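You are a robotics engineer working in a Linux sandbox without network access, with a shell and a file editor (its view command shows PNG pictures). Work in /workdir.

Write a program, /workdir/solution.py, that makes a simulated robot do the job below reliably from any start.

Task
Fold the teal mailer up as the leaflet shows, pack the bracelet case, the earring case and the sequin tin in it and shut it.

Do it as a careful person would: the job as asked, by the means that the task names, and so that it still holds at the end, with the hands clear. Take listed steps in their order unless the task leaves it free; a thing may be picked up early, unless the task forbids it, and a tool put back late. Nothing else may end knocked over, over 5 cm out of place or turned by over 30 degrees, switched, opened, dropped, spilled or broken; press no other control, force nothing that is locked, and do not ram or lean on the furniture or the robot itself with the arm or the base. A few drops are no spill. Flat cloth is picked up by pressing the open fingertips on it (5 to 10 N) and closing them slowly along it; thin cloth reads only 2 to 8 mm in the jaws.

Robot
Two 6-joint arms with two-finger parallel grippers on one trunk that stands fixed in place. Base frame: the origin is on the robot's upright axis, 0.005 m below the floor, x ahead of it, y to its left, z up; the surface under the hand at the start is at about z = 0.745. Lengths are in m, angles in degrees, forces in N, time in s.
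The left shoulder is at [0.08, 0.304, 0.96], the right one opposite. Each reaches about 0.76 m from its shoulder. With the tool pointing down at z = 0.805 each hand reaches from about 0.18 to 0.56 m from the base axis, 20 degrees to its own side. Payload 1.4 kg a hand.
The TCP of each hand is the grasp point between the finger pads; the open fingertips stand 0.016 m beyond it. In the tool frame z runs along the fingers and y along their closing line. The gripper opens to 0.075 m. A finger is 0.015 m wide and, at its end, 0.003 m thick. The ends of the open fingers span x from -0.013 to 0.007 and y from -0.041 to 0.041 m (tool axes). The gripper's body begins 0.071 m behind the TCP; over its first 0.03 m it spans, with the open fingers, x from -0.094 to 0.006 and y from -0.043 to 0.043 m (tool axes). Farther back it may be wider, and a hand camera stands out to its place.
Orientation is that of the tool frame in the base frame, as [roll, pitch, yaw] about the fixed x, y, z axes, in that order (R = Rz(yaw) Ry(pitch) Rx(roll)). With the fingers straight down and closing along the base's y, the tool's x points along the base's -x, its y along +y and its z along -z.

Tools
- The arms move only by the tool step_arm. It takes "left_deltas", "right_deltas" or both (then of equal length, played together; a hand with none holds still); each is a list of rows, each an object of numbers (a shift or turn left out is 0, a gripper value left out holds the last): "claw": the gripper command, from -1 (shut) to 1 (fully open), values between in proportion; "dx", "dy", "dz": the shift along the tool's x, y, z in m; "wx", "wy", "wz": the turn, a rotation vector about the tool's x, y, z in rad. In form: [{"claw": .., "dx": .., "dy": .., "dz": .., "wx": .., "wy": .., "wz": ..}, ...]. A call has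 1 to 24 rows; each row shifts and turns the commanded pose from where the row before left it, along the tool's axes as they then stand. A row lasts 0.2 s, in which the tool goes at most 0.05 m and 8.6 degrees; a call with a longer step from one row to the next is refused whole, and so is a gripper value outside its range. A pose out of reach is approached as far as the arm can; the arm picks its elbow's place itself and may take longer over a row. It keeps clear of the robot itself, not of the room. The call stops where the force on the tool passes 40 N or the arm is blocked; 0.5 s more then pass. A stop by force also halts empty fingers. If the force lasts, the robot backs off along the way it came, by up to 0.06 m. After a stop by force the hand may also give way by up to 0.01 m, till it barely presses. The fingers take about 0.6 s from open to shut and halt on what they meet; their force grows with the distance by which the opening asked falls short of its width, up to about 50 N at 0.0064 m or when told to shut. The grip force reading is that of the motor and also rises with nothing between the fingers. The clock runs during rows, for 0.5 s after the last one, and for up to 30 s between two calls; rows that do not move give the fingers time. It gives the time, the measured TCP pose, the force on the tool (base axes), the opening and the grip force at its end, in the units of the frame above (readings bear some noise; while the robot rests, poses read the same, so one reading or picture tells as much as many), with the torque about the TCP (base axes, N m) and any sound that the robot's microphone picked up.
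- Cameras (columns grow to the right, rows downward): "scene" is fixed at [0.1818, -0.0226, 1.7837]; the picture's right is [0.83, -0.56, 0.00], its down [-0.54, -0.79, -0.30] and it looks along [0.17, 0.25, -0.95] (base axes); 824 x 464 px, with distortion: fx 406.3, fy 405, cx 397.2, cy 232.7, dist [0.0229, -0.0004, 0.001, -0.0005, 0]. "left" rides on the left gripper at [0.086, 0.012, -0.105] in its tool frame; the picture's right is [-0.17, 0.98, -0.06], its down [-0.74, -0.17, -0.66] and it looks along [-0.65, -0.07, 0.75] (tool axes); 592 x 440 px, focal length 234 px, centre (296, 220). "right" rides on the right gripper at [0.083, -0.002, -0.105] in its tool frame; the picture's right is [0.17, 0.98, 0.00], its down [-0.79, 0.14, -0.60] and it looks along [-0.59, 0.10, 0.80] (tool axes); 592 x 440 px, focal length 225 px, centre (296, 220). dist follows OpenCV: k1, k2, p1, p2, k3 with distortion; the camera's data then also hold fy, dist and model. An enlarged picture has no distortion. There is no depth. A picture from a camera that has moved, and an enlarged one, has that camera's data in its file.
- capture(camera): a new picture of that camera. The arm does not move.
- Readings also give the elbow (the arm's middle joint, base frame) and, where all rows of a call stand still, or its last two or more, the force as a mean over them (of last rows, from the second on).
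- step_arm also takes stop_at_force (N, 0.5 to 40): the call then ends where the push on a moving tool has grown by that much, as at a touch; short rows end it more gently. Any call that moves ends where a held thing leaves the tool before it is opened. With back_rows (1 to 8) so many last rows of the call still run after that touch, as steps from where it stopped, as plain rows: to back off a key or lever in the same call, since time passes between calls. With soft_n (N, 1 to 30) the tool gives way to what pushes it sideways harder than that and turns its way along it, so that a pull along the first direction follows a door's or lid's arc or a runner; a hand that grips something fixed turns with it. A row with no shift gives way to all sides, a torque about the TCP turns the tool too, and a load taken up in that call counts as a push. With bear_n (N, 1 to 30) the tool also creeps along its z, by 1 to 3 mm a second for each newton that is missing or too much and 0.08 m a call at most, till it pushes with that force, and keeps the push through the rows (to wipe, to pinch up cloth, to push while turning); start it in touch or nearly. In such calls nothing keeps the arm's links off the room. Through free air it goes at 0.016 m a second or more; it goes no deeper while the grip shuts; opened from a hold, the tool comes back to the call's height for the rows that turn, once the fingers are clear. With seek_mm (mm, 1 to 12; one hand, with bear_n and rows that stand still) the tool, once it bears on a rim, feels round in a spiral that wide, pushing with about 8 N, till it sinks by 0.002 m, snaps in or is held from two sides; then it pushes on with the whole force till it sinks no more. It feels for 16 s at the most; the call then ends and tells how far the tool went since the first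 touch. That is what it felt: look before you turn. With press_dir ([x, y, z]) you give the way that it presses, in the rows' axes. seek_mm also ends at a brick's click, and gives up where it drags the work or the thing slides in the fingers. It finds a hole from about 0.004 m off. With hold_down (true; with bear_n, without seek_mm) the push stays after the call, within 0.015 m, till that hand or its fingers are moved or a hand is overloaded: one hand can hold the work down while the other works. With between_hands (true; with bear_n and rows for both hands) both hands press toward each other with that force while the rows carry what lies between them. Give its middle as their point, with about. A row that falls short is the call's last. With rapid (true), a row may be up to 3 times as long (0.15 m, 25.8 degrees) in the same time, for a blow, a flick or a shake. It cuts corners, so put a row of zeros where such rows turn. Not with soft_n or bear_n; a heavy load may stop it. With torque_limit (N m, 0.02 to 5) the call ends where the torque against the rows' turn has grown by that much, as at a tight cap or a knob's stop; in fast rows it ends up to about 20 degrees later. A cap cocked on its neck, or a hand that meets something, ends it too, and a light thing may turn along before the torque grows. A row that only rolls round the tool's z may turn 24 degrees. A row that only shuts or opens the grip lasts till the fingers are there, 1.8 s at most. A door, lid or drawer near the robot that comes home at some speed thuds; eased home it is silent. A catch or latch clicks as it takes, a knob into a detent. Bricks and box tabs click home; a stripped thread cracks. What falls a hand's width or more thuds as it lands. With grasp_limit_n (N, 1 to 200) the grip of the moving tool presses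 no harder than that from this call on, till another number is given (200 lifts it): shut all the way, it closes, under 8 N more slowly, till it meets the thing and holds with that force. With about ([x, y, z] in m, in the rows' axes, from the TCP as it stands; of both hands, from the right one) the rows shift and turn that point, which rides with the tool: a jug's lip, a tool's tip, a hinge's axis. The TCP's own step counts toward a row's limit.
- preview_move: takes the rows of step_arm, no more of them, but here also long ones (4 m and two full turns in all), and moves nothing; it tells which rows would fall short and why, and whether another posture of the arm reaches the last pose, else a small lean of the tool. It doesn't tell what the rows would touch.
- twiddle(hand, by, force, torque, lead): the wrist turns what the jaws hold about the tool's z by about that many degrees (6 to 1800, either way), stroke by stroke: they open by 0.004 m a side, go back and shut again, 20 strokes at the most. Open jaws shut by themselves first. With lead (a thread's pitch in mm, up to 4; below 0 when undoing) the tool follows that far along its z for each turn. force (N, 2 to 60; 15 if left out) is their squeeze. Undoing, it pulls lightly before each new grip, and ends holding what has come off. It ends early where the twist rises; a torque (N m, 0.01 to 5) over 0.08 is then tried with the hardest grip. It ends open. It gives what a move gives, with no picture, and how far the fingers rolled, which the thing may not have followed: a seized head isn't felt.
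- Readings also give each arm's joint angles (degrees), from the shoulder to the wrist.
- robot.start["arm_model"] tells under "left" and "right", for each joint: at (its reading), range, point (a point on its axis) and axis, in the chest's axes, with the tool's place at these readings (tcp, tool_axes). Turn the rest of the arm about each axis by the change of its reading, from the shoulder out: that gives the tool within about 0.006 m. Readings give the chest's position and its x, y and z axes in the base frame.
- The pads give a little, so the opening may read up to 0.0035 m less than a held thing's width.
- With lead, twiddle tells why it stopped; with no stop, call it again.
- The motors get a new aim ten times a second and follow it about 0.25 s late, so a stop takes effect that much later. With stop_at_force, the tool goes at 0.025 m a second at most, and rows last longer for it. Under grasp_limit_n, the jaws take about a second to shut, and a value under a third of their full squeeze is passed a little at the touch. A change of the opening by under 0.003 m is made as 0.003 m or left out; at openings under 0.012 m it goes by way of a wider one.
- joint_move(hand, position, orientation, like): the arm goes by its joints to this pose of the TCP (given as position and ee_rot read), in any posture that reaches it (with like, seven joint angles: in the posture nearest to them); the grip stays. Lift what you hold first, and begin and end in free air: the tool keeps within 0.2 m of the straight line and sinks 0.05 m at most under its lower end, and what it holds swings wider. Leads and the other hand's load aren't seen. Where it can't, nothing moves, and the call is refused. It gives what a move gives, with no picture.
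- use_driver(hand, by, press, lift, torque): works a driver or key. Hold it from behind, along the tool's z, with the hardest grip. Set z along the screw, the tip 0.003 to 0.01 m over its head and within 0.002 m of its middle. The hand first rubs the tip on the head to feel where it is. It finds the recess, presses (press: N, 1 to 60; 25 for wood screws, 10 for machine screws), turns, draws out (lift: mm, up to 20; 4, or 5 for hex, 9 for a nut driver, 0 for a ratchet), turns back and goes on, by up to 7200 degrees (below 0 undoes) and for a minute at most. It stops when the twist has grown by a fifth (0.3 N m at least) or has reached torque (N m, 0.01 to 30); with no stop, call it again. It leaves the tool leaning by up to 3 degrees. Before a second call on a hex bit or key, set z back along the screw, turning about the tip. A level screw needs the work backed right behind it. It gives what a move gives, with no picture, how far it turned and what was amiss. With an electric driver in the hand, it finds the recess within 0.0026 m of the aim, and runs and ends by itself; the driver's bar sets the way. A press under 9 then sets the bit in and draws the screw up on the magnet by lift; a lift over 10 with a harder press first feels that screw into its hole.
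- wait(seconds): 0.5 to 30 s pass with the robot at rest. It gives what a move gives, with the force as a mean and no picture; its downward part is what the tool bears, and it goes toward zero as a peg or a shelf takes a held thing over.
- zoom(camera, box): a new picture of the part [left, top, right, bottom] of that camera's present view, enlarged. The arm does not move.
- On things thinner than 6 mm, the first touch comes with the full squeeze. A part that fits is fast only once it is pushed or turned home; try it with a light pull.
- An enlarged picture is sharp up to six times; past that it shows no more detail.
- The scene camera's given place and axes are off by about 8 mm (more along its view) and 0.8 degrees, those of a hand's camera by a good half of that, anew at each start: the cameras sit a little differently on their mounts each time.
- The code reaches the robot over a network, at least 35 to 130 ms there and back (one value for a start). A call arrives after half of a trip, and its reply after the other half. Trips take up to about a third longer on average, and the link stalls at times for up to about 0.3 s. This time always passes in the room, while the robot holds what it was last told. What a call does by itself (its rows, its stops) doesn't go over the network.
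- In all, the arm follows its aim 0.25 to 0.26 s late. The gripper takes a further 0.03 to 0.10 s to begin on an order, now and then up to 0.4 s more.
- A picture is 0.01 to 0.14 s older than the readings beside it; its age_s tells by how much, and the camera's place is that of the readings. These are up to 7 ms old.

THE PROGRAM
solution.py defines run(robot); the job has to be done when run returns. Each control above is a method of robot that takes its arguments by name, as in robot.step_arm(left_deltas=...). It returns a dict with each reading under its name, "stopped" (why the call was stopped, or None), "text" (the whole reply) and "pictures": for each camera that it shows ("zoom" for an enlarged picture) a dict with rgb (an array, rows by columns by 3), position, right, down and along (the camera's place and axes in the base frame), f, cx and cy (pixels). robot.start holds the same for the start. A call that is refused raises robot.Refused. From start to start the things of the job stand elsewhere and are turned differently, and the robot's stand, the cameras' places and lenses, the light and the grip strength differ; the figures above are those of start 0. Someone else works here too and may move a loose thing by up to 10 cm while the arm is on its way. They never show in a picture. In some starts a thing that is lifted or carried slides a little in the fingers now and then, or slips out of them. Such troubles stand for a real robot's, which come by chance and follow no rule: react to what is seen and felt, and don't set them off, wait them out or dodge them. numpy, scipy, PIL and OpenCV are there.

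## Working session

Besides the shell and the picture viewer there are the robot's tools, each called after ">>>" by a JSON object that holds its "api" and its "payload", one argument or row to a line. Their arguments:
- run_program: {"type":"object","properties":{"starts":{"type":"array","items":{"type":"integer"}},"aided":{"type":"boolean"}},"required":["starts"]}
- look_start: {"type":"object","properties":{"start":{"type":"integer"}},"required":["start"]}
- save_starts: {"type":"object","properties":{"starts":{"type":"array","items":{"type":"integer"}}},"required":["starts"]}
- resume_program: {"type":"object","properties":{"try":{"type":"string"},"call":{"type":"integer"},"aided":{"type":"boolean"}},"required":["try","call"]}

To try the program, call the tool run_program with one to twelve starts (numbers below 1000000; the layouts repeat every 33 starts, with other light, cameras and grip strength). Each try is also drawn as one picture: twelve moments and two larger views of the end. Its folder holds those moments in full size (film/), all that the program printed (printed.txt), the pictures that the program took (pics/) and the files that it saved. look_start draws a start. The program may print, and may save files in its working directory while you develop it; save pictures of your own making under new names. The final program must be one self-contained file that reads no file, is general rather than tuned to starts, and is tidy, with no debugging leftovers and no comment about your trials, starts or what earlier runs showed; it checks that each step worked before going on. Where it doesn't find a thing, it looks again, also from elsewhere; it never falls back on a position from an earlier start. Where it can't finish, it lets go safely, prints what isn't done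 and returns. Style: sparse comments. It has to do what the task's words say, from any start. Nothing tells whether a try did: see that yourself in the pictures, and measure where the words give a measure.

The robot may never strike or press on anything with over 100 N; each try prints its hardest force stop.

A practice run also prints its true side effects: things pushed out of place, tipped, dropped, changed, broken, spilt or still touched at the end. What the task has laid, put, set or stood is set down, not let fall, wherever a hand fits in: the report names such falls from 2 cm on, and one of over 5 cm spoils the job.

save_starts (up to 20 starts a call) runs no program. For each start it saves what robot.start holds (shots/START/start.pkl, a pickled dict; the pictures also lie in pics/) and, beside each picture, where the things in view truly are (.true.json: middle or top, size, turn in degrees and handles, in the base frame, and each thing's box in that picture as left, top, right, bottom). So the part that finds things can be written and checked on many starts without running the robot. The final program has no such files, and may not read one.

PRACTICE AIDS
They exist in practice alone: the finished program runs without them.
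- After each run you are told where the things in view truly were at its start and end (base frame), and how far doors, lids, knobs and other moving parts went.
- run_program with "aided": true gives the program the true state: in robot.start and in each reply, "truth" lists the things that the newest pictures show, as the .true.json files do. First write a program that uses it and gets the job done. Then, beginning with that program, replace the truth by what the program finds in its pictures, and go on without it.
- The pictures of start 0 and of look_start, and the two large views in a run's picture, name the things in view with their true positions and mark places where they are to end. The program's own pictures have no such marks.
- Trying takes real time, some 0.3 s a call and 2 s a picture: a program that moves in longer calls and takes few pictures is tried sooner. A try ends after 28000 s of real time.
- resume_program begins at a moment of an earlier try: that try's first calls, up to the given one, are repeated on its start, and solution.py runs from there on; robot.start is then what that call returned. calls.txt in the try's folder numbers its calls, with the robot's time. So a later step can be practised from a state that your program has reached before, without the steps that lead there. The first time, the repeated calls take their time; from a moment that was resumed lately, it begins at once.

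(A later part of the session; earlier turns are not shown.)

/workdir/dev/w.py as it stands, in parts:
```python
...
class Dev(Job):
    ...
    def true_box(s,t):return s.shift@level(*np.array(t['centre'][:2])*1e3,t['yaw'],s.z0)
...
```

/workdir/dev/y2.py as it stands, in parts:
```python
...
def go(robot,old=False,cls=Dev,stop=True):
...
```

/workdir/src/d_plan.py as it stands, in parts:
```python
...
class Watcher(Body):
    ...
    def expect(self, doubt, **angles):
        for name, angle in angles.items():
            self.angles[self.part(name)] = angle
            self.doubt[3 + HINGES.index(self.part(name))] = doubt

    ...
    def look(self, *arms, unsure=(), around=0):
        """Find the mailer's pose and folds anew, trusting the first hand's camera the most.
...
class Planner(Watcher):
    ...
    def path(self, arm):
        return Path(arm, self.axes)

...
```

```bash
cd /workdir && cat dev/vs.py; echo ----; cat dev/vx.py; echo ----; cat dev/vt.py; echo ---; cat dev/riv.py | head -30; ls runs/*/look_*.pkl | sed -E 's/runs.([0-9]+)_.*/\1/' | uniq -c | tail -14 | tr '\n' ' '; sed -i "s/DUMP=False;STOP=stop/DUMP=True;STOP=stop/" dev/y2.py; cat > solution.py <<'E'
import sys;sys.path.insert(0,'/workdir/dev');import y2
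class D(y2.Dev):
    def tuck_in(s,arm):
        s.expect(3,lid=-7,tuck=52);s.box=s.true_box(s.robot.truth['teal mailer']);s.look(arm)
        s.expect(3,lid=-7,tuck=52);s.box=s.true_box(s.robot.truth['teal mailer']);s.look(arm,unsure=['tuck']);raise SystemError
def run(robot): y2.go(robot,cls=D)
E
```

```text
"""candidate fits for every saved look -> /tmp/cand*.pkl"""
exec(open('/workdir/dev/vt.py').read().split("if __name__")[0])
part=int(sys.argv[1]);out=[]
for d in sorted(glob.glob('runs/100_*/')+glob.glob('runs/08[4-9]*/')+glob.glob('runs/09[0-3]*/'))[part::2]:
    last={}
    for f in sorted(glob.glob(d+'look_*.pkl')):
        try:D=load(f)
        except Exception as e:print(f,e);continue
        box,ang,doubt=D['prior'];last|=D['T'];D.setdefault('unsure',())
        if not D['unsure'] and np.random.rand()>.25:continue
        if 'teal mailer' not in D['truth']:continue
        t=D['truth']['teal mailer'];B=D['shift']@level(*np.array(t['centre'][:2])*1e3,t['yaw'],0);B[2,3]=box[2,3]
        A=ang|last;dd=np.r_[8,8,3,np.full(len(HINGES),4.)];right=Fit(D['views'],B,A,dd)
        H=[h if h in HINGES else D['side']+' '+h.replace('_',' ') for h in D['unsure']] or list(np.random.choice(['front','back','lid','left front ear','right back ear','right wing','left outer'],1))
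        R=[]
        for h in H:
            d2=dd.copy();d2[3+HINGES.index(h)]=10
            R+=[(h,Fit(D['views'],right.box,right.angles|{h:a},d2)) for a in range(-15,111,25) if abs(a-A[h])>10]
        out.append((f,bool(D['unsure']),t['tilt'],A,right,R))
pickle.dump([(f,u,t,A,r.__dict__,[(h,x.__dict__) for h,x in R]) for f,u,t,A,r,R in out],open(f'/tmp/cand{part}.pkl','wb'));print(len(out))
----
"""vx.py run:n ...: redo explain() on saved looks"""
exec(open('/workdir/dev/vt.py').read().split("if __name__")[0])
for a in sys.argv[1:]:
    D=load(a);J=Job.__new__(Job);J.box,J.angles,J.doubt=D['prior'];J.drift=D['drift'];J.side=D['side'];t=time.time()
    f=J.explain(D['views'],D['unsure'],40);print(a,errs(D,f),'B%.0f'%f.angles['back'],'sus %.0f %s'%(f.suspicion.max(),HINGES[f.suspicion.argmax()]),'%.1fs'%(time.time()-t))
draw(D,f)
----
exec(open('/workdir/dev/lib.py').read())
import os;os.makedirs('/tmp/vt',exist_ok=True);os.chdir('/tmp/vt');from w import LONG,SHORT;os.chdir('/workdir')
SH={n:SHORT[LONG[n]] for n in HINGES}
def load(f):
    if not os.path.exists(f):r,n=f.split(':');f=glob.glob(f'runs/{r}*/*_{int(n):04d}.pkl')[0]
    D=pickle.load(open(f,'rb'));V=[]
    for name,p,pose,doubt,grey,balls,_ in D['shots']:
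        p=dict(p);p['rgb']=cv2.imdecode(p['rgb'],1);b=balls.copy();b[len(MOUNTS):,3]+=6 if name=='scene' else 2;V.append(View(p,pose,doubt,grey,b))
    D['views']=V;D['T']={n:D['truth']['teal mailer '+LONG[n]]['now'] for n in HINGES if 'teal mailer '+LONG[n] in D['truth']};D['f']=f;return D
def errs(D,fit,thr=3.5):
    return f'{fit.matched},{fit.share:.2f} '+' '.join(f"{SH[n]}{t:.0f}{fit.angles[n]-t:+.0f}({fit.doubt[3+HINGES.index(n)]:.1f})" for n,t in D['T'].items() if abs(fit.angles[n]-t)>thr)
def draw(D,fit,out='dev/a.png',H=600):
    ims=[]
    for v,c in zip(D['views'],fit.cameras):
        k=H/v.rgb.shape[0];im=np.float32(v.picture['rgb']);im=255*(im/255)**.7;im[...,0]+=25*v.hidden;im=cv2.resize(np.uint8(im.clip(0,255))[...,::-1],None,fx=k,fy=k,interpolation=cv2.INTER_CUBIC)
        for A,col in((fit.angles|D['T'],(0,255,255)),(fit.angles,(0,0,255))):
            P=invert(c)@fit.box@fold(A);own=P[EDGE_PANEL];pts=each(own,EDGE)+own[:,:3,3];vis=cast(P,np.zeros(3),unit(pts))>length(pts)-6
            for x,y in project(v.picture,pts[vis&(pts[:,2]>30)]):cv2.circle(im,(int((x+.5)*k),int((y+.5)*k)),1,col,-1)
        ims.append(im[:,int(im.shape[1]*.15):int(im.shape[1]*.85)] if im.shape[1]>1.5*H else im)
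    cv2.imwrite(out,np.hstack(ims))
def refit(D):
    box,ang,doubt=D['prior'];return Fit(D['views'],box,ang,np.hypot(doubt,DRIFT))
if __name__=='__main__':
    D=load(sys.argv[1]);f=refit(D);print(errs(D,f));draw(D,f)
---
"""riv.py hinge run:n ...: scores of rival angles"""
exec(open('/workdir/dev/vt.py').read().split("if __name__")[0])
h=sys.argv[1].replace('_',' ');i=HINGES.index(h)
for f in sys.argv[2:]:
    D=load(f);box,ang,doubt=D['prior'];doubt=np.hypot(doubt,D['drift']);b=Fit(D['views'],box,ang,doubt);doubt[3+i]=10
    R=[Fit(D['views'],b.box,b.angles|{h:a},doubt) for a in range(-15,111,25)]
    print(f,'true',round(D['T'].get(h,99)),f'fit {b.angles[h]:.0f} susp {b.suspicion[i]:.0f} score {b.score:.0f}:',*[f'{r.angles[h]:.0f}:{r.score-b.score:+.0f}' for r in R])
      9 125      20 126       5 127       4 128     945 129       8 130      47 132       6 133       9 135      21 136       9 137      12 138       8 139       6 140 
```

>>> {"api": "resume_program", "payload": {
  "try": "143_start361",
  "call": 762,
  "aided": true
}}

```text
start 361: the program ran to its end; ended at 1444 s after 13 calls; force stops 0; side effects: none; picture: runs/149_start361/film.png
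truly, at the start (base frame, m): teal mailer middle [0.403, 0.079, 0.732], turned -108.0 degrees; bracelet case middle [0.464, -0.286, 0.748], turned 151.0 degrees; teal mailer inside top [0.407, 0.078, 0.734], turned -108.0 degrees; earring case middle [0.365, -0.242, 0.748], turned -115.0 degrees; sequin tin middle [0.281, -0.215, 0.748], turned 130.0 degrees; teal mailer front wall middle [0.315, 0.108, 0.732], turned to 0.0 degrees (shut 90.0, open 0.0); order board middle [0.376, -0.254, 0.735], turned -123.0 degrees; teal mailer right inner wall middle [0.34, -0.11, 0.732], turned to 0.0 degrees (shut 90.0, open 0.0); teal mailer right front ear middle [0.278, -0.008, 0.732], turned to -0.0 degrees (shut 90.0, open 0.0); teal mailer left front ear middle [0.355, 0.224, 0.732], turned to -0.0 degrees (shut 90.0, open 0.0); teal mailer right wall top middle [0.351, -0.077, 0.732], turned to 0.0 degrees (shut 90.0, open 0.0); teal mailer right outer wall middle [0.362, -0.044, 0.732], turned to 0.0 degrees (shut 90.0, open 0.0); teal mailer left outer wall middle [0.444, 0.202, 0.732], turned to 0.0 degrees (shut 90.0, open 0.0); teal mailer back wall middle [0.492, 0.05, 0.732], turned to -0.0 degrees (shut 90.0, open 0.0); teal mailer left wall top middle [0.455, 0.236, 0.732], turned to 0.0 degrees (shut 90.0, open 0.0); teal mailer right back ear middle [0.452, -0.066, 0.732], turned to 0.0 degrees (shut 90.0, open 0.0)
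truly, at the end (base frame, m): teal mailer middle [0.448, 0.029, 0.732], turned -88.0 degrees; bracelet case middle [0.482, 0.033, 0.742], turned -88.0 degrees; teal mailer inside top [0.452, 0.029, 0.734], turned -88.0 degrees; earring case middle [0.43, -0.003, 0.742], turned -86.0 degrees; sequin tin middle [0.427, 0.059, 0.742], turned -147.0 degrees; order board middle [0.376, -0.254, 0.735], turned -123.0 degrees; teal mailer right wall top middle [0.452, -0.066, 0.795], turned to 89.8 degrees (shut 90.0, open 0.0); teal mailer right front ear middle [0.418, -0.068, 0.762], turned to 89.5 degrees (shut 90.0, open 0.0); teal mailer right lid wing middle [0.498, -0.055, 0.859], turned to 93.5 degrees (shut 90.0, open 0.0); teal mailer right outer wall middle [0.452, -0.07, 0.764], turned to 89.6 degrees (shut 90.0, open 0.0); teal mailer right inner wall middle [0.452, -0.062, 0.764], turned to 89.5 degrees (shut 90.0, open 0.0)
truly, parts that move: teal mailer front wall turns from 90 (shut) to 0 (open) degrees: 0 at the start, 0 to 89.8 on the way, 89.8 at the end; teal mailer right inner wall turns from 90 (shut) to 0 (open) degrees: 0 at the start, 0 to 89.5 on the way, 89.5 at the end; teal mailer right front ear turns from 90 (shut) to 0 (open) degrees: -0 at the start, -0 to 89.5 on the way, 89.5 at the end; teal mailer left front ear turns from 90 (shut) to 0 (open) degrees: -0 at the start, -0 to -0 on the way, -0 at the end; teal mailer right wall top turns from 90 (shut) to 0 (open) degrees: 0 at the start, 0 to 89.8 on the way, 89.8 at the end; teal mailer right outer wall turns from 90 (shut) to 0 (open) degrees: 0 at the start, 0 to 89.6 on the way, 89.6 at the end; teal mailer left outer wall turns from 90 (shut) to 0 (open) degrees: 0 at the start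, 0 to 89.6 on the way, 89.6 at the end; teal mailer back wall turns from 90 (shut) to 0 (open) degrees: -0 at the start, -0 to 89.9 on the way, 89.9 at the end
```

```bash
cd /workdir && sed -E "s/ (Lfe|Lbe|Rbe|Rfe|Lw|Rw|Ro|Lo|Li|Lt|Rt|Ri|B|F)=[-0-9]+//g" $(ls -d runs/* | tail -1)/log.txt | cut -c1-170 | head; ls $(ls -d runs/* | tail -1)
```

```text
[ 8.9 16.1 46.8 56.9 38.5 20.9] (np.float64(0.7960201960823197), 0, array([436.3,  55.4, -84.2]))
  #36 448,29,732 y-88 L=-7 T=52 |414,0.61 e8,26,-0
    ~38 shut l [ 12  89 231] lag [0 0 1] g19 F [ 4 -5 -2] 448,29,732 y-88 L=-7 T=52
    ~40 shut l [ 13  88 222] lag [ 1 -1 -8] g19 F [-2  3  2] 448,29,732 y-88 L=-7 T=52
  #42 448,29,732 y-88 L=-7 T=52 |365,0.58 e6,8,1 L-8 T+11
  #45 448,29,732 y-88 L=-7 T=52 |626,0.69 e5,8,1
FAIL SystemError() :
  File "/workdir/dev/y2.py", line 22, in go
    try:log(s.attempt(*list(s.steps())[22]))
            ~~~~~~~~~^^^^^^^^^^^^^^^^^^^^^^
calls.pkl
calls.txt
film
film.png
joints.txt
log.txt
look_0036.pkl
look_0042.pkl
look_0045.pkl
pics
printed.txt
solution.py
trace.txt
```

```bash
cd /workdir && ls && wc -l src/*.py final.py && cat solution.py && cat dev/build.sh && diff -r old/src_141 src
```

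```text
calls.pkl
dev
final.py
joints.txt
log.txt
old
pics
runs
shots
solution.py
src
start0
trace.txt
   424 src/a_arm.py
   110 src/b_model.py
   343 src/c_sight.py
   414 src/d_plan.py
   943 src/e_job.py
  2220 final.py
  4454 total
import sys;sys.path.insert(0,'/workdir/dev');import y2
class D(y2.Dev):
    def tuck_in(s,arm):
        s.expect(3,lid=-7,tuck=52);s.box=s.true_box(s.robot.truth['teal mailer']);s.look(arm)
        s.expect(3,lid=-7,tuck=52);s.box=s.true_box(s.robot.truth['teal mailer']);s.look(arm,unsure=['tuck']);raise SystemError
def run(robot): y2.go(robot,cls=D)
#!/bin/bash
cd /workdir; python3 - <<'P'
import glob,re
t=''.join(open(f).read() for f in sorted(glob.glob('src/*.py')))
t=t.replace('    def report(self, *_):\n        pass\n\n','')
t=re.sub(r' *self\.report(_grip)?\(.*\n','',t)
open('final.py','w').write(t);compile(t,'final','exec')
print(len(t.split('\n')),'lines; long:',[i for i,l in enumerate(t.split('\n'),1) if len(l)>120],'report' in t)
names=set(re.findall(r'def (\w+)',t))|set(re.findall(r'\b[A-Z][A-Z_]{2,}\b',t))|set(re.findall(r'self\.(\w+)',t))
print('once:',[n for n in names if len(re.findall(r'\b'+n+r'\b',t))<2])
P
diff -r old/src_141/a_arm.py src/a_arm.py
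149a150
> STRAIGHT_ELBOW, LEAST_BEND = 14, 8
173c174
<         self.limits[2, 0] = 22
---
>         self.limits[2, 0] = STRAIGHT_ELBOW + LEAST_BEND
233,234c234,236
<         elbow, beyond = np.arccos(np.clip(stretch, -1, 1)), np.arccosh(np.maximum(stretch, 1))
<         rise = np.arctan2(above, ahead) + np.arctan2(fore * np.sin(elbow), upper + fore * np.cos(elbow))
---
>         elbow = np.arccos(np.clip(stretch, -1, 1)) - np.arccosh(np.maximum(stretch, 1))
>         bend = np.maximum(elbow, np.radians(LEAST_BEND))
>         rise = np.arctan2(above, ahead) + np.arctan2(fore * np.sin(bend), upper + fore * np.cos(bend))
236c238
<         angles = [base, rise, elbow - beyond, rise - elbow - pitch, np.arcsin(z.clip(-1, 1)), np.arctan2(x, y)]
---
>         angles = [base, rise, elbow, rise - bend - pitch, np.arcsin(z.clip(-1, 1)), np.arctan2(x, y)]
253,254d254
<             if self.ease(pose) < -8:
<                 raise Trouble(f"the {self.name} hand cannot reach {pose[:3, 3].round().tolist()}")
255a256
>         wanted[2] = max(wanted[2], self.limits[2, 0])
258c259,262
<         return np.clip(q, *self.limits.T)
---
>         q = np.clip(q, *self.limits.T)
>         if self.ease(pose) < -8 or apart(self.tip(q), pose)[0] > 50:
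>             raise Trouble(f"the {self.name} hand cannot reach {pose[:3, 3].round().tolist()}")
>         return q
271c275
<         elbow = low[..., 2] + 8
---
>         elbow = low[..., 2] + LEAST_BEND
377,383c381,383
<         """Make the commanded pose known again: it becomes the present one."""
<         pose = arm.chain(arm.q)[0]
<         angles = Rotation.from_matrix(pose[:3, :3]).as_euler("xyz", degrees=True)
<         with suppress(self.robot.Refused):
<             self.note(self.robot.joint_move(hand=arm.name, position=(pose[:3, 3] / METRE).tolist(),
<                                             orientation=angles.tolist()))
<         arm.command, arm.goal = pose, arm.q.copy()
---
>         """Make the commanded pose known again: it becomes the present one, or else one a little above it."""
>         above = [np.clip(arm.inverse(moved(arm.tip(), z=lift)), *arm.limits.T) for lift in (10, 25, 50)]
>         arm.command, arm.goal = arm.chain(arm.q)[0], arm.q.copy()
384a385,392
>         for q in (arm.goal, *above):
>             pose = arm.chain(q)[0]
>             angles = Rotation.from_matrix(pose[:3, :3]).as_euler("xyz", degrees=True)
>             with suppress(self.robot.Refused):
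>                 self.note(self.robot.joint_move(hand=arm.name, position=(pose[:3, 3] / METRE).tolist(),
>                                                 orientation=angles.tolist()))
>                 arm.command, arm.goal = pose, q
>                 return
diff -r old/src_141/d_plan.py src/d_plan.py
201c201,202
<         costs = {arm: self.hazard(arm, arm.inverse(poses), card, 0) - 50 * sin(ways) for arm in self.arms.values()}
---
>         costs = {arm: self.hazard(arm, arm.inverse(poses), card, 0) + 10 * lack(arm.ease(poses), 3) - 50 * sin(ways)
>                  for arm in self.arms.values()}
```

```bash
cd /workdir && cat src/d_plan.py
```

```text
# ---------------------------------------------------------------- watching

TABLE = 745
HOME = (410, 110, -90)
FLAT = np.r_[15, 15, 3, np.full(len(HINGES), 0.01)]
DRIFT = np.r_[8, 8, 3, np.full(len(HINGES), 4.0)]
# The angles at which a side's outer wall, top and inner wall come to rest on their way to being locked.
WALL_STATES = [(0, 0, 22), (42, 0, 18), (40, 45, 16), (45, 45, 42), (51, 45, 68), (89.7, 77, 102.3)]


class Watcher(Body):
    """What the robot knows of the mailer, the things and the room.

    Work on one side of the mailer is described in axes in which that side is the right one.
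    """

    def __init__(self, robot):
        super().__init__(robot)
        self.scene = robot.start["pictures"]["scene"]
        self.greys = {name: grey_of(picture) for name, picture in robot.start["pictures"].items()}
        self.scene_error = np.eye(4)
        self.box, self.board, self.room = level(*HOME, TABLE), None, None
        self.angles, self.doubt, self.drift = dict.fromkeys(HINGES, 0.0), FLAT.copy(), DRIFT.copy()
        self.things, self.side, self.right_limit, self.towable = {}, "right", -300, False

    @property
    def mirror(self):
        return np.diag([SIGN[self.side], 1.0, 1, 1])

    @property
    def axes(self):
        return self.box @ self.mirror

    def part(self, name):
        return name if name in PANELS else f"{self.side} {name.replace('_', ' ')}"

    def angle(self, name):
        return self.angles[self.part(name)]

    def spot(self, name, u, v, outside=0.0, **angles):
        """Where a point of the blank, so far off its outer face, gets to with these hinge angles."""
        poses = fold(self.angles | {self.part(hinge): angle for hinge, angle in angles.items()})
        return carry(self.mirror @ poses[NAMES.index(self.part(name))] @ self.mirror, [u, v, -outside])

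    def expect(self, doubt, **angles):
        for name, angle in angles.items():
            self.angles[self.part(name)] = angle
            self.doubt[3 + HINGES.index(self.part(name))] = doubt

    def fix(self, **angles):
        """Note creases that can no longer move."""
        self.expect(0.1, **angles)
        self.drift[[3 + HINGES.index(self.part(name)) for name in angles]] = 0.1

    def robot_balls(self, margin):
        return np.vstack([MOUNTS] + [np.c_[arm.balls(arm.q, self.opening(arm)), RADII + margin]
                                     for arm in self.arms.values()])

    def hand_view(self, arm, doubt=(0.5, 0.15)):
        picture = self.robot.capture(camera=arm.name)["pictures"][arm.name]
        return View(picture, arm.tip() @ arm.eye, doubt, self.greys[arm.name], self.robot_balls(2))

    def scene_view(self, points=None, doubt=(2, 0.15)):
        """A picture from the scene camera, enlarged round the points if any are given."""
        if points is None:
            picture = self.robot.capture(camera="scene")["pictures"]["scene"]
        else:
            pixels = project(self.scene, carry(invert(self.scene_error @ camera_pose(self.scene)), points))
            size = np.array(self.scene["rgb"].shape[1::-1])
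            box = np.r_[np.clip(pixels.min(0) - 25, 0, size - 80), np.clip(pixels.max(0) + 25, 80, size)]
            picture = self.robot.zoom(camera="scene", box=box.astype(int).tolist())["pictures"]["zoom"]
        return View(picture, self.scene_error @ camera_pose(picture), doubt, self.greys["scene"],
                    self.robot_balls(4 + doubt[0]))

    def look(self, *arms, unsure=(), around=0):
        """Find the mailer's pose and folds anew, trusting the first hand's camera the most.

        For hinges that may stand at any angle, the hands first get out of the scene camera's way.
        """
        views = [self.hand_view(arm, doubt) for arm, doubt in zip(arms, [(0.5, 0.15), (1.5, 0.4)])]
        if unsure:
            self.stand_clear(*arms)
        area = carry(self.box, skin(self.angles))[:, None] + around * COMPASS[::3]
        views.append(self.scene_view(area.reshape(-1, 3)))
        fit = self.explain(views, unsure, 90 if around else 40)
        if fit.share < 0.45:
            raise Trouble("the mailer is not where it was")
        self.box, self.angles, self.doubt = fit.box, fit.angles, fit.doubt
        self.towable |= self.angles["front"] > 20.5
        return fit

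    def explain(self, views, unsure, span):
        """The best fit, trying other places for the mailer and other angles for hinges that look wrong."""
        doubt = np.hypot(self.doubt, self.drift)
        best = Fit(views, self.box, self.angles, doubt)
        rough = find_mailer(views[-1], self.box, self.angles, place_of(self.box)[2] + np.arange(-span, span + 1, 5))
        if rough is not None and np.any(apart(rough, best.box) > [8, 5]):
            best = max(best, Fit(views, rough, self.angles, doubt), key=lambda fit: fit.score)
        # The tuck flap is mostly seen edge on, and may then look wrong at any angle.
        steady = (self.drift[3:] < 1) | (np.array([*self.angles.values()]) < 12) | np.isin(HINGES, "tuck")
        urge = np.where(np.isin(HINGES, [*map(self.part, unsure)]), 1000.0, -1000 * steady)
        for _ in range(len(unsure) + 2):
            index = np.argmax(best.suspicion + urge)
            if best.suspicion[index] + urge[index] < 12:
                break
            hinge, reluctance = HINGES[index], 0.04 if urge[index] > 0 else 14 / doubt[3 + index] ** 2
            urge[index] = -1000
            states = [[angle] for angle in range(-15, 111, 25) if abs(angle - best.angles[hinge]) > 10]
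            if hinge.endswith("outer"):
                states = WALL_STATES
            elif hinge == "lid" and "tuck" in unsure:
                states = list(product(range(-15, 111, 25), (-15, 20, 55, 88)))
            doubt[3 + index:3 + index + len(states[0])] = 10
            rivals = [Fit(views, best.box, best.angles | dict(zip(HINGES[index:], state)), doubt) for state in states]
            best = max(best, *rivals,
                       key=lambda fit: fit.score - reluctance * abs(fit.angles[hinge] - self.angles[hinge]))
        return best


# ---------------------------------------------------------------- planning

HAND = slice(2 * len(FINGER) + len(PALM))
LINKS = slice(HAND.stop, None)
HAUL, NEVER = 4, 1e4
STRIDES = 0.2 * length(np.moveaxis(np.indices((3, 3, 3)) - 1, 0, -1) * [0.5, 1, 1])


def lack(room, wanted):
    return np.maximum(wanted - room, 0) ** 2


def clearance(tree, points, radii=0):
    return np.minimum(tree.query(points, distance_upper_bound=100)[0], 100) - radii


def spacing(balls, others):
    """The free room round each ball of one arm up to the other arm."""
    return (length(balls[..., None, :] - others[..., None, :, :]) - RADII).min(-1) - RADII


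class Planner(Watcher):
    """Free ways for the arms, and places for the mailer at which they can work on it."""

    def __init__(self, robot):
        super().__init__(robot)
        self.chance = np.random.default_rng(0)
        self.chosen, self.failed = None, []

    def path(self, arm):
        return Path(arm, self.axes)

    def hazard(self, arm, postures, card, bulk):
        other = self.other(arm)
        balls = arm.balls(postures, max(arm.gap, 40))
        radii = RADII + bulk * (RADII == RADII[0])
        room = np.min([clearance(card, balls, radii), clearance(self.room.obstacles, balls, radii),
                       balls[..., 2] - radii - self.box[2, 3], balls[..., 1] - radii - self.right_limit + 100,
                       spacing(balls, other.balls(other.goal, other.gap))], 0)
        return lack(room, 32).max(-1) + 10 * lack(arm.ease(arm.tip(postures)), 3)

    def travel(self, arm, pose, gap=None, bulk=0):
        """Take the hand to a pose in the base frame, round whatever is in the way."""
        end = arm.solve(pose)
        card = cKDTree(carry(self.box, skin(self.angles)))
        route = np.linspace(arm.goal, end, 4)
        lifted = [[arm.goal, *(arm.inverse(moved(stop, z=lift)) for stop in (arm.tip(arm.goal), pose)), end]
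                  for lift in (40, 80, 130)]
        routes = np.array([route, *lifted])
        for spread in (25, 20, 15, 10, 6, 4, 0):
            routes[:, 1:3] = np.clip(routes[:, 1:3], *arm.limits.T)
            postures = np.linspace(routes[:, :-1], routes[:, 1:], 7, axis=2).reshape(len(routes), -1, 6)
            steps = length(np.diff(arm.balls(postures, OPEN), axis=1)).max(-1)
            hazard = self.hazard(arm, postures, card, bulk)
            route = routes[np.argmin((steps * (20 + hazard[:, 1:] + hazard[:, :-1])).sum(1))]
            if hazard[0].max() <= hazard[0, [0, -1]].max() + 1 and spread == 25:
                break
            scatter = self.chance.normal(size=(40, 4, 6)) * self.chance.random((40, 4, 1)) * [[0], [1], [1], [0]]
            routes = np.array([route, *(route + spread * scatter)])
        self.play(Path(arm).swing(route[1]).swing(route[2], gap).swing(end))

    def rest(self, arm):
        point = np.array([290, 560 if arm is self.left else max(self.right_limit, -450), self.box[2, 3] + 235])
        return frame(attitude(arm.bearing(point) + 180), point)

    def park(self, arm):
        if apart(arm.tip(arm.goal), self.rest(arm))[0] > 20:
            self.travel(arm, self.rest(arm))

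    def stand_clear(self, *first):
        for arm in dict.fromkeys([*first, self.left, self.right]):
            self.park(arm)

    def inspect(self, hinges):
        """Look from aside as well, since different angles can look alike from above."""
        index, ways = NAMES.index(self.part(hinges[0])), np.arange(180, 361, 15)
        aim = carry(fold(self.angles)[index], OUTLINES[index].mean(0))
        poses = self.box @ frame(turn(Z, ways), aim) @ frame(attitude(0, 30), (110, 0, 130))
        card = cKDTree(carry(self.box, skin(self.angles)))
        costs = {arm: self.hazard(arm, arm.inverse(poses), card, 0) + 10 * lack(arm.ease(poses), 3) - 50 * sin(ways)
                 for arm in self.arms.values()}
        arm = min(costs, key=lambda arm: costs[arm].min())
        self.travel(arm, poses[costs[arm].argmin()], NARROW)
        self.look(arm, unsure=hinges)

    def crowding(self, boxes):
        """What speaks against the mailer lying at these poses."""
        close = lack(clearance(self.room.obstacles, carry(boxes, skin(self.angles)[::2])), 20).sum(-1) / 25
        return close + lack(self.room.depth(carry(boxes, OUTLINES[0])), 5).max(-1) / 60

    def strain(self, plan, boxes):
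        """How near to its limits a plan takes the arms. To press on the table, they aim nearer to the body."""
        eases = [arm.ease(boxes[..., None, :, :] @ poses, 22 * (poses[:, 2, 3:] < 3)).min(-1)
                 for arm, poses in plan.items()]
        return sum(lack(ease, 5) / 2 + lack(ease, 18) / 120 + 5 * lack(ease, -1) for ease in eases)

    def risk(self, plan, boxes):
        """How near a plan takes the arms to the table's edge, the room, the mailer and each other."""
        card, total, bodies = cKDTree(skin(self.angles)), 0, []
        for arm, poses in plan.items():
            tips = boxes[:, None] @ poses
            balls = arm.balls(arm.inverse(tips), 40)
            links = (balls[:, :, LINKS] - boxes[:, None, None, :3, 3]) @ boxes[:, None, :3, :3]
            total += (lack(self.room.depth(tips[..., :3, 3]), 55) * (poses[:, 2, 3] < 3)).max(1) / 15
            total += lack(clearance(self.room.obstacles, balls, RADII), 15).max((1, 2)) / 8
            total += lack(clearance(card, links, RADII[LINKS]), 6).max((1, 2)) / 12
            bodies.append(balls)
        if len(bodies) == 2:
            worker, holder = bodies[0], bodies[1][:, :1]
            total += lack(np.minimum(spacing(worker, holder), spacing(holder, worker))[..., LINKS], 15).max((1, 2)) / 12
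        return total

    def grips(self):
        """The ways to move the mailer, each with its plan, its cost, and whether it can turn it."""
        grips = []
        if self.angles["back"] < 40:
            ways = product(self.arms.values(), (-130, 0, 130), range(0, 360, 45))
            grips += [(partial(self.drag, arm, pose), {arm: np.array([pose, backed(pose, 50)])}, 3, False)
                      for arm, u, camera in ways for pose in [frame(attitude(camera), (u, 0, 2))]]
        if self.towable:
            ways = product(self.arms.values(), (-40, 40), (0, 180), (0, -12, 12, -24, 24))
            grips += [(partial(self.tow, arm, way), {arm: self.front_keys(*way)}, abs(way[2]) / 12, True)
                      for arm, *way in ways]
        return grips

    def haulage(self, yaw):
        """Places for the mailer, the cost of getting to each, and a function that gives the first move there."""
        here, grips = place_of(self.box), self.grips()
        yaw = here[2] + wrap(yaw - here[2])
        spans = [at + step * np.arange(min((low - at) // step, -1), max((high - at) // step, 1) + 1)
                 for at, step, low, high in zip(here, (16, 36, 9), (290, -100, yaw - 70), (540, 440, yaw + 70))]
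        places = np.stack(np.meshgrid(*spans, indexing="ij"), -1)
        boxes = level(*np.moveaxis(places, -1, 0), self.box[2, 3])
        strain = np.array([extra + 3 * self.failed.count(("grip", index)) + self.strain(plan, boxes)
                           + NEVER * (not turns) * (places[..., 2] != here[2])
                           for index, (_, plan, extra, turns) in enumerate(grips)])
        toll = (strain + self.crowding(boxes)) / 6 + np.maximum(strain - 12, 0)
        held, free = np.full(strain.shape, NEVER), NEVER * np.any(places != here, -1)
        for _ in range(36):
            held = np.minimum(grey_erosion(held, structure=-STRIDES[None]) + toll, free + strain + HAUL)
            free = np.minimum(free, held.min(0))

        def first_move(goal):
            route = [np.unravel_index(length(places - goal).argmin(), free.shape)]
            grip = held.argmin(0)[route[0]]
            costs = np.pad(held[grip], 1, constant_values=np.inf)
            while held[grip][route[-1]] < (free + strain[grip] + HAUL)[route[-1]]:
                near = costs[tuple(slice(i, i + 3) for i in route[-1])] + STRIDES + NEVER * (STRIDES == 0)
                route.append(tuple(np.add(route[-1], np.unravel_index(near.argmin(), near.shape)) - 1))
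            if free[route[-1]] > 0:
                return first_move(places[route[-1]])
            self.chosen = "grip", grip
            return partial(grips[grip][0], np.array([boxes[node] for node in route[::-1]]))

        return places[free > 0], free[free > 0], first_move

    def rate(self, plan, variants, home, places, fares=0):
        """The best pair of a place and a variant: its cost, the variant's index, and the place."""
        boxes = level(*places.T, self.box[2, 3])
        askew = np.abs(wrap(places[:, 2] - home[2]))
        away = (length(places[:, :2] - home[:2]) / 200) ** 2 + (askew / 40) ** 2 + lack(-askew, -55) / 10
        cost = fares + away + self.crowding(boxes)
        fair = np.argsort(cost)[:1500]
        choices = []
        for index, (extra, self.side, *arguments) in enumerate(variants):
            poses = {arm: placed(self.mirror, np.array(keys)) for arm, keys in plan(*arguments).items()}
            total = extra + 2 * self.failed.count(index) + cost[fair] + self.strain(poses, boxes[fair])
            few = np.argsort(total)[:80]
            total = total[few] + self.risk(poses, boxes[fair[few]])
            choices.append((total.min(), index, places[fair[few[total.argmin()]]]))
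        return min(choices)

    def station(self, plan, variants, home=HOME, moves=8):
        """Choose among the variants of a step, first moving the mailer where that helps.

        A variant is its cost, its side and the plan's arguments. The plan gives each arm's key poses.
        """
        for move in range(moves + 1):
            staying, self.chosen, _ = self.rate(plan, variants, home, place_of(self.box)[None])
            cost = worth = staying - 2 - move
            if worth > HAUL + 1 and move < moves:
                *ways, first_move = self.haulage(home[2])
                cost, _, place = self.rate(plan, variants, home, *ways)
            _, self.side, *arguments = variants[self.chosen]
            self.report(staying, cost, [first_move(place)] if cost < worth else [], arguments)
            if cost >= worth:
                return arguments
            self.side = "right"
            first_move(place)()

    def report(self, *_):
        pass

    def approach(self, *aims):
        """Bring each hand to its pose and opening."""
        arms = [arm for arm, _, _ in aims]
        self.park(self.other(arms[0]))
        for arm, pose, gap in aims:
            self.travel(arm, placed(self.axes, pose), gap)
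        self.confirm(*arms)

    def confirm(self, *arms):
        """See that the mailer still lies as it did."""
        before = self.box
        self.look(*arms)
        if np.any(apart(before, self.box) > [15, 8]):
            raise Trouble("the mailer has moved")

    def clamp(self, path, force):
        """Play a path, shut the jaws, and make sure that they hold card."""
        self.play(path.jaws(0), grasp_limit_n=force)
        if self.opening(path.arm) > 5:
            self.play(Path(path.arm).stay(5))
        if not 1 < self.opening(path.arm) < 8:
            raise Trouble("the jaws missed the card")

    def follow(self, arm, poses, limit=60, **options):
        for pose in poses:
            if self.steer(self.path(arm).line(pose, **{"rows": 2} | options), tries=1) > limit:
                raise Trouble("the hand is caught")

    def press_on(self, arm, pose, force):
        self.play(self.path(arm).line(moved(pose, z=8), 10).line(pose, 3).stay().stay(4, force=-force * Z))

    def lift_off(self, arm, height=80):
        self.play(self.path(arm).unload().back(12, rows=2).shift(z=height))

    def drag(self, arm, pose, boxes, force=11):
        """Slide the flat blank under the open fingertips. They slip on it, and so have to go farther."""
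        self.approach((arm, moved(pose, z=50), OPEN))
        self.press_on(arm, pose, force)
        farther = frame(origin=np.outer([0.15, 0.3, 0.45], (boxes[-1] - boxes[0])[:3, 3])) @ boxes[-1]
        route, path = [*boxes, *farther[arm.ease(farther @ pose) > 3]], Path(arm)
        for before, after in zip(route, route[1:]):
            path.line(after @ pose, 12, force=force * (0.5 * unit((after - before)[:3, 3]) - Z))
        self.play(path)
        self.play(Path(arm).line(arm.tip(), rows=3, force=-force * Z).shift(z=3, rows=3, relax=True).shift(z=60))
        self.box = boxes[-1]
        self.doubt[:3] = 15, 15, 8
        self.look(arm, around=40)

    @property
    def front_slope(self):
        """The angle at which the front wall is held. It would slide out of jaws that close much more askew."""
        return min(self.angles["front"] + 32, 62) if self.angles["front"] < 62 else 90

    def on_front(self, u, camera, lean, angle=None):
        """The pose in which the jaws hold the front wall by its faces."""
        slope = self.front_slope
        reach = 41 if slope < 90 else 37
        point = turn(X, -(angle or slope)) @ [u, -reach, 0] - 61.5 * Y
        return frame(turn(X, 90 - slope) @ attitude(camera, lean), point)

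    def over_front(self, *way):
        return backed(self.on_front(*way, self.angles["front"]), 50)

    def front_keys(self, *way):
        return np.array([self.on_front(*way), self.on_front(*way, self.angles["front"]), self.over_front(*way)])

    def around_front(self, *way):
        """The pose from which the jaws close on the front wall, and the room that it takes up between them."""
        wall, slope = self.angles["front"], self.front_slope
        slack = 22 * sin(slope - wall)
        return moved(self.on_front(*way, wall), 0, -sin(slope) * slack / 2, 1.5 - cos(slope) * slack / 2), slack

    def take_front(self, arm, *way):
        around, slack = self.around_front(*way)
        self.steer(self.path(arm).line(backed(around, 34), 12), within=1.5)
        self.play(self.path(arm).line(around, 7))
        self.clamp(self.path(arm).stay(gap=slack + 3).line(self.on_front(*way), rows=5, gap=0), 30)

    def leave_front(self, arm, *way):
        path = self.path(arm).unload(2).line(self.around_front(*way)[0], rows=4, gap=32)
        self.play(path.stay().back(50), grasp_limit_n=200)

    def tow(self, arm, way, boxes):
        """Slide the mailer by its front wall."""
        self.approach((arm, self.over_front(*way), 32))
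        self.take_front(arm, *way)
        held, path = moved(self.on_front(*way), z=1), Path(arm)
        for before, after in zip(boxes, boxes[1:]):
            path.line(after @ held, 12, rows=1 + int(apart(before, after)[1] / 4))
        # A wall that springs back far pushes the mailer away as the jaws open.
        beyond = boxes[-1] @ moved(held, y=-10)
        if self.front_slope < 90 and arm.ease(beyond) > 0:
            path.line(beyond)
        try:
            self.steer(path)
        finally:
            self.box = level(*place_of(arm.tip() @ invert(held)), self.box[2, 3])
            self.doubt[:3] = 12, 12, 6
        self.leave_front(arm, *way)
        self.look(arm)
```

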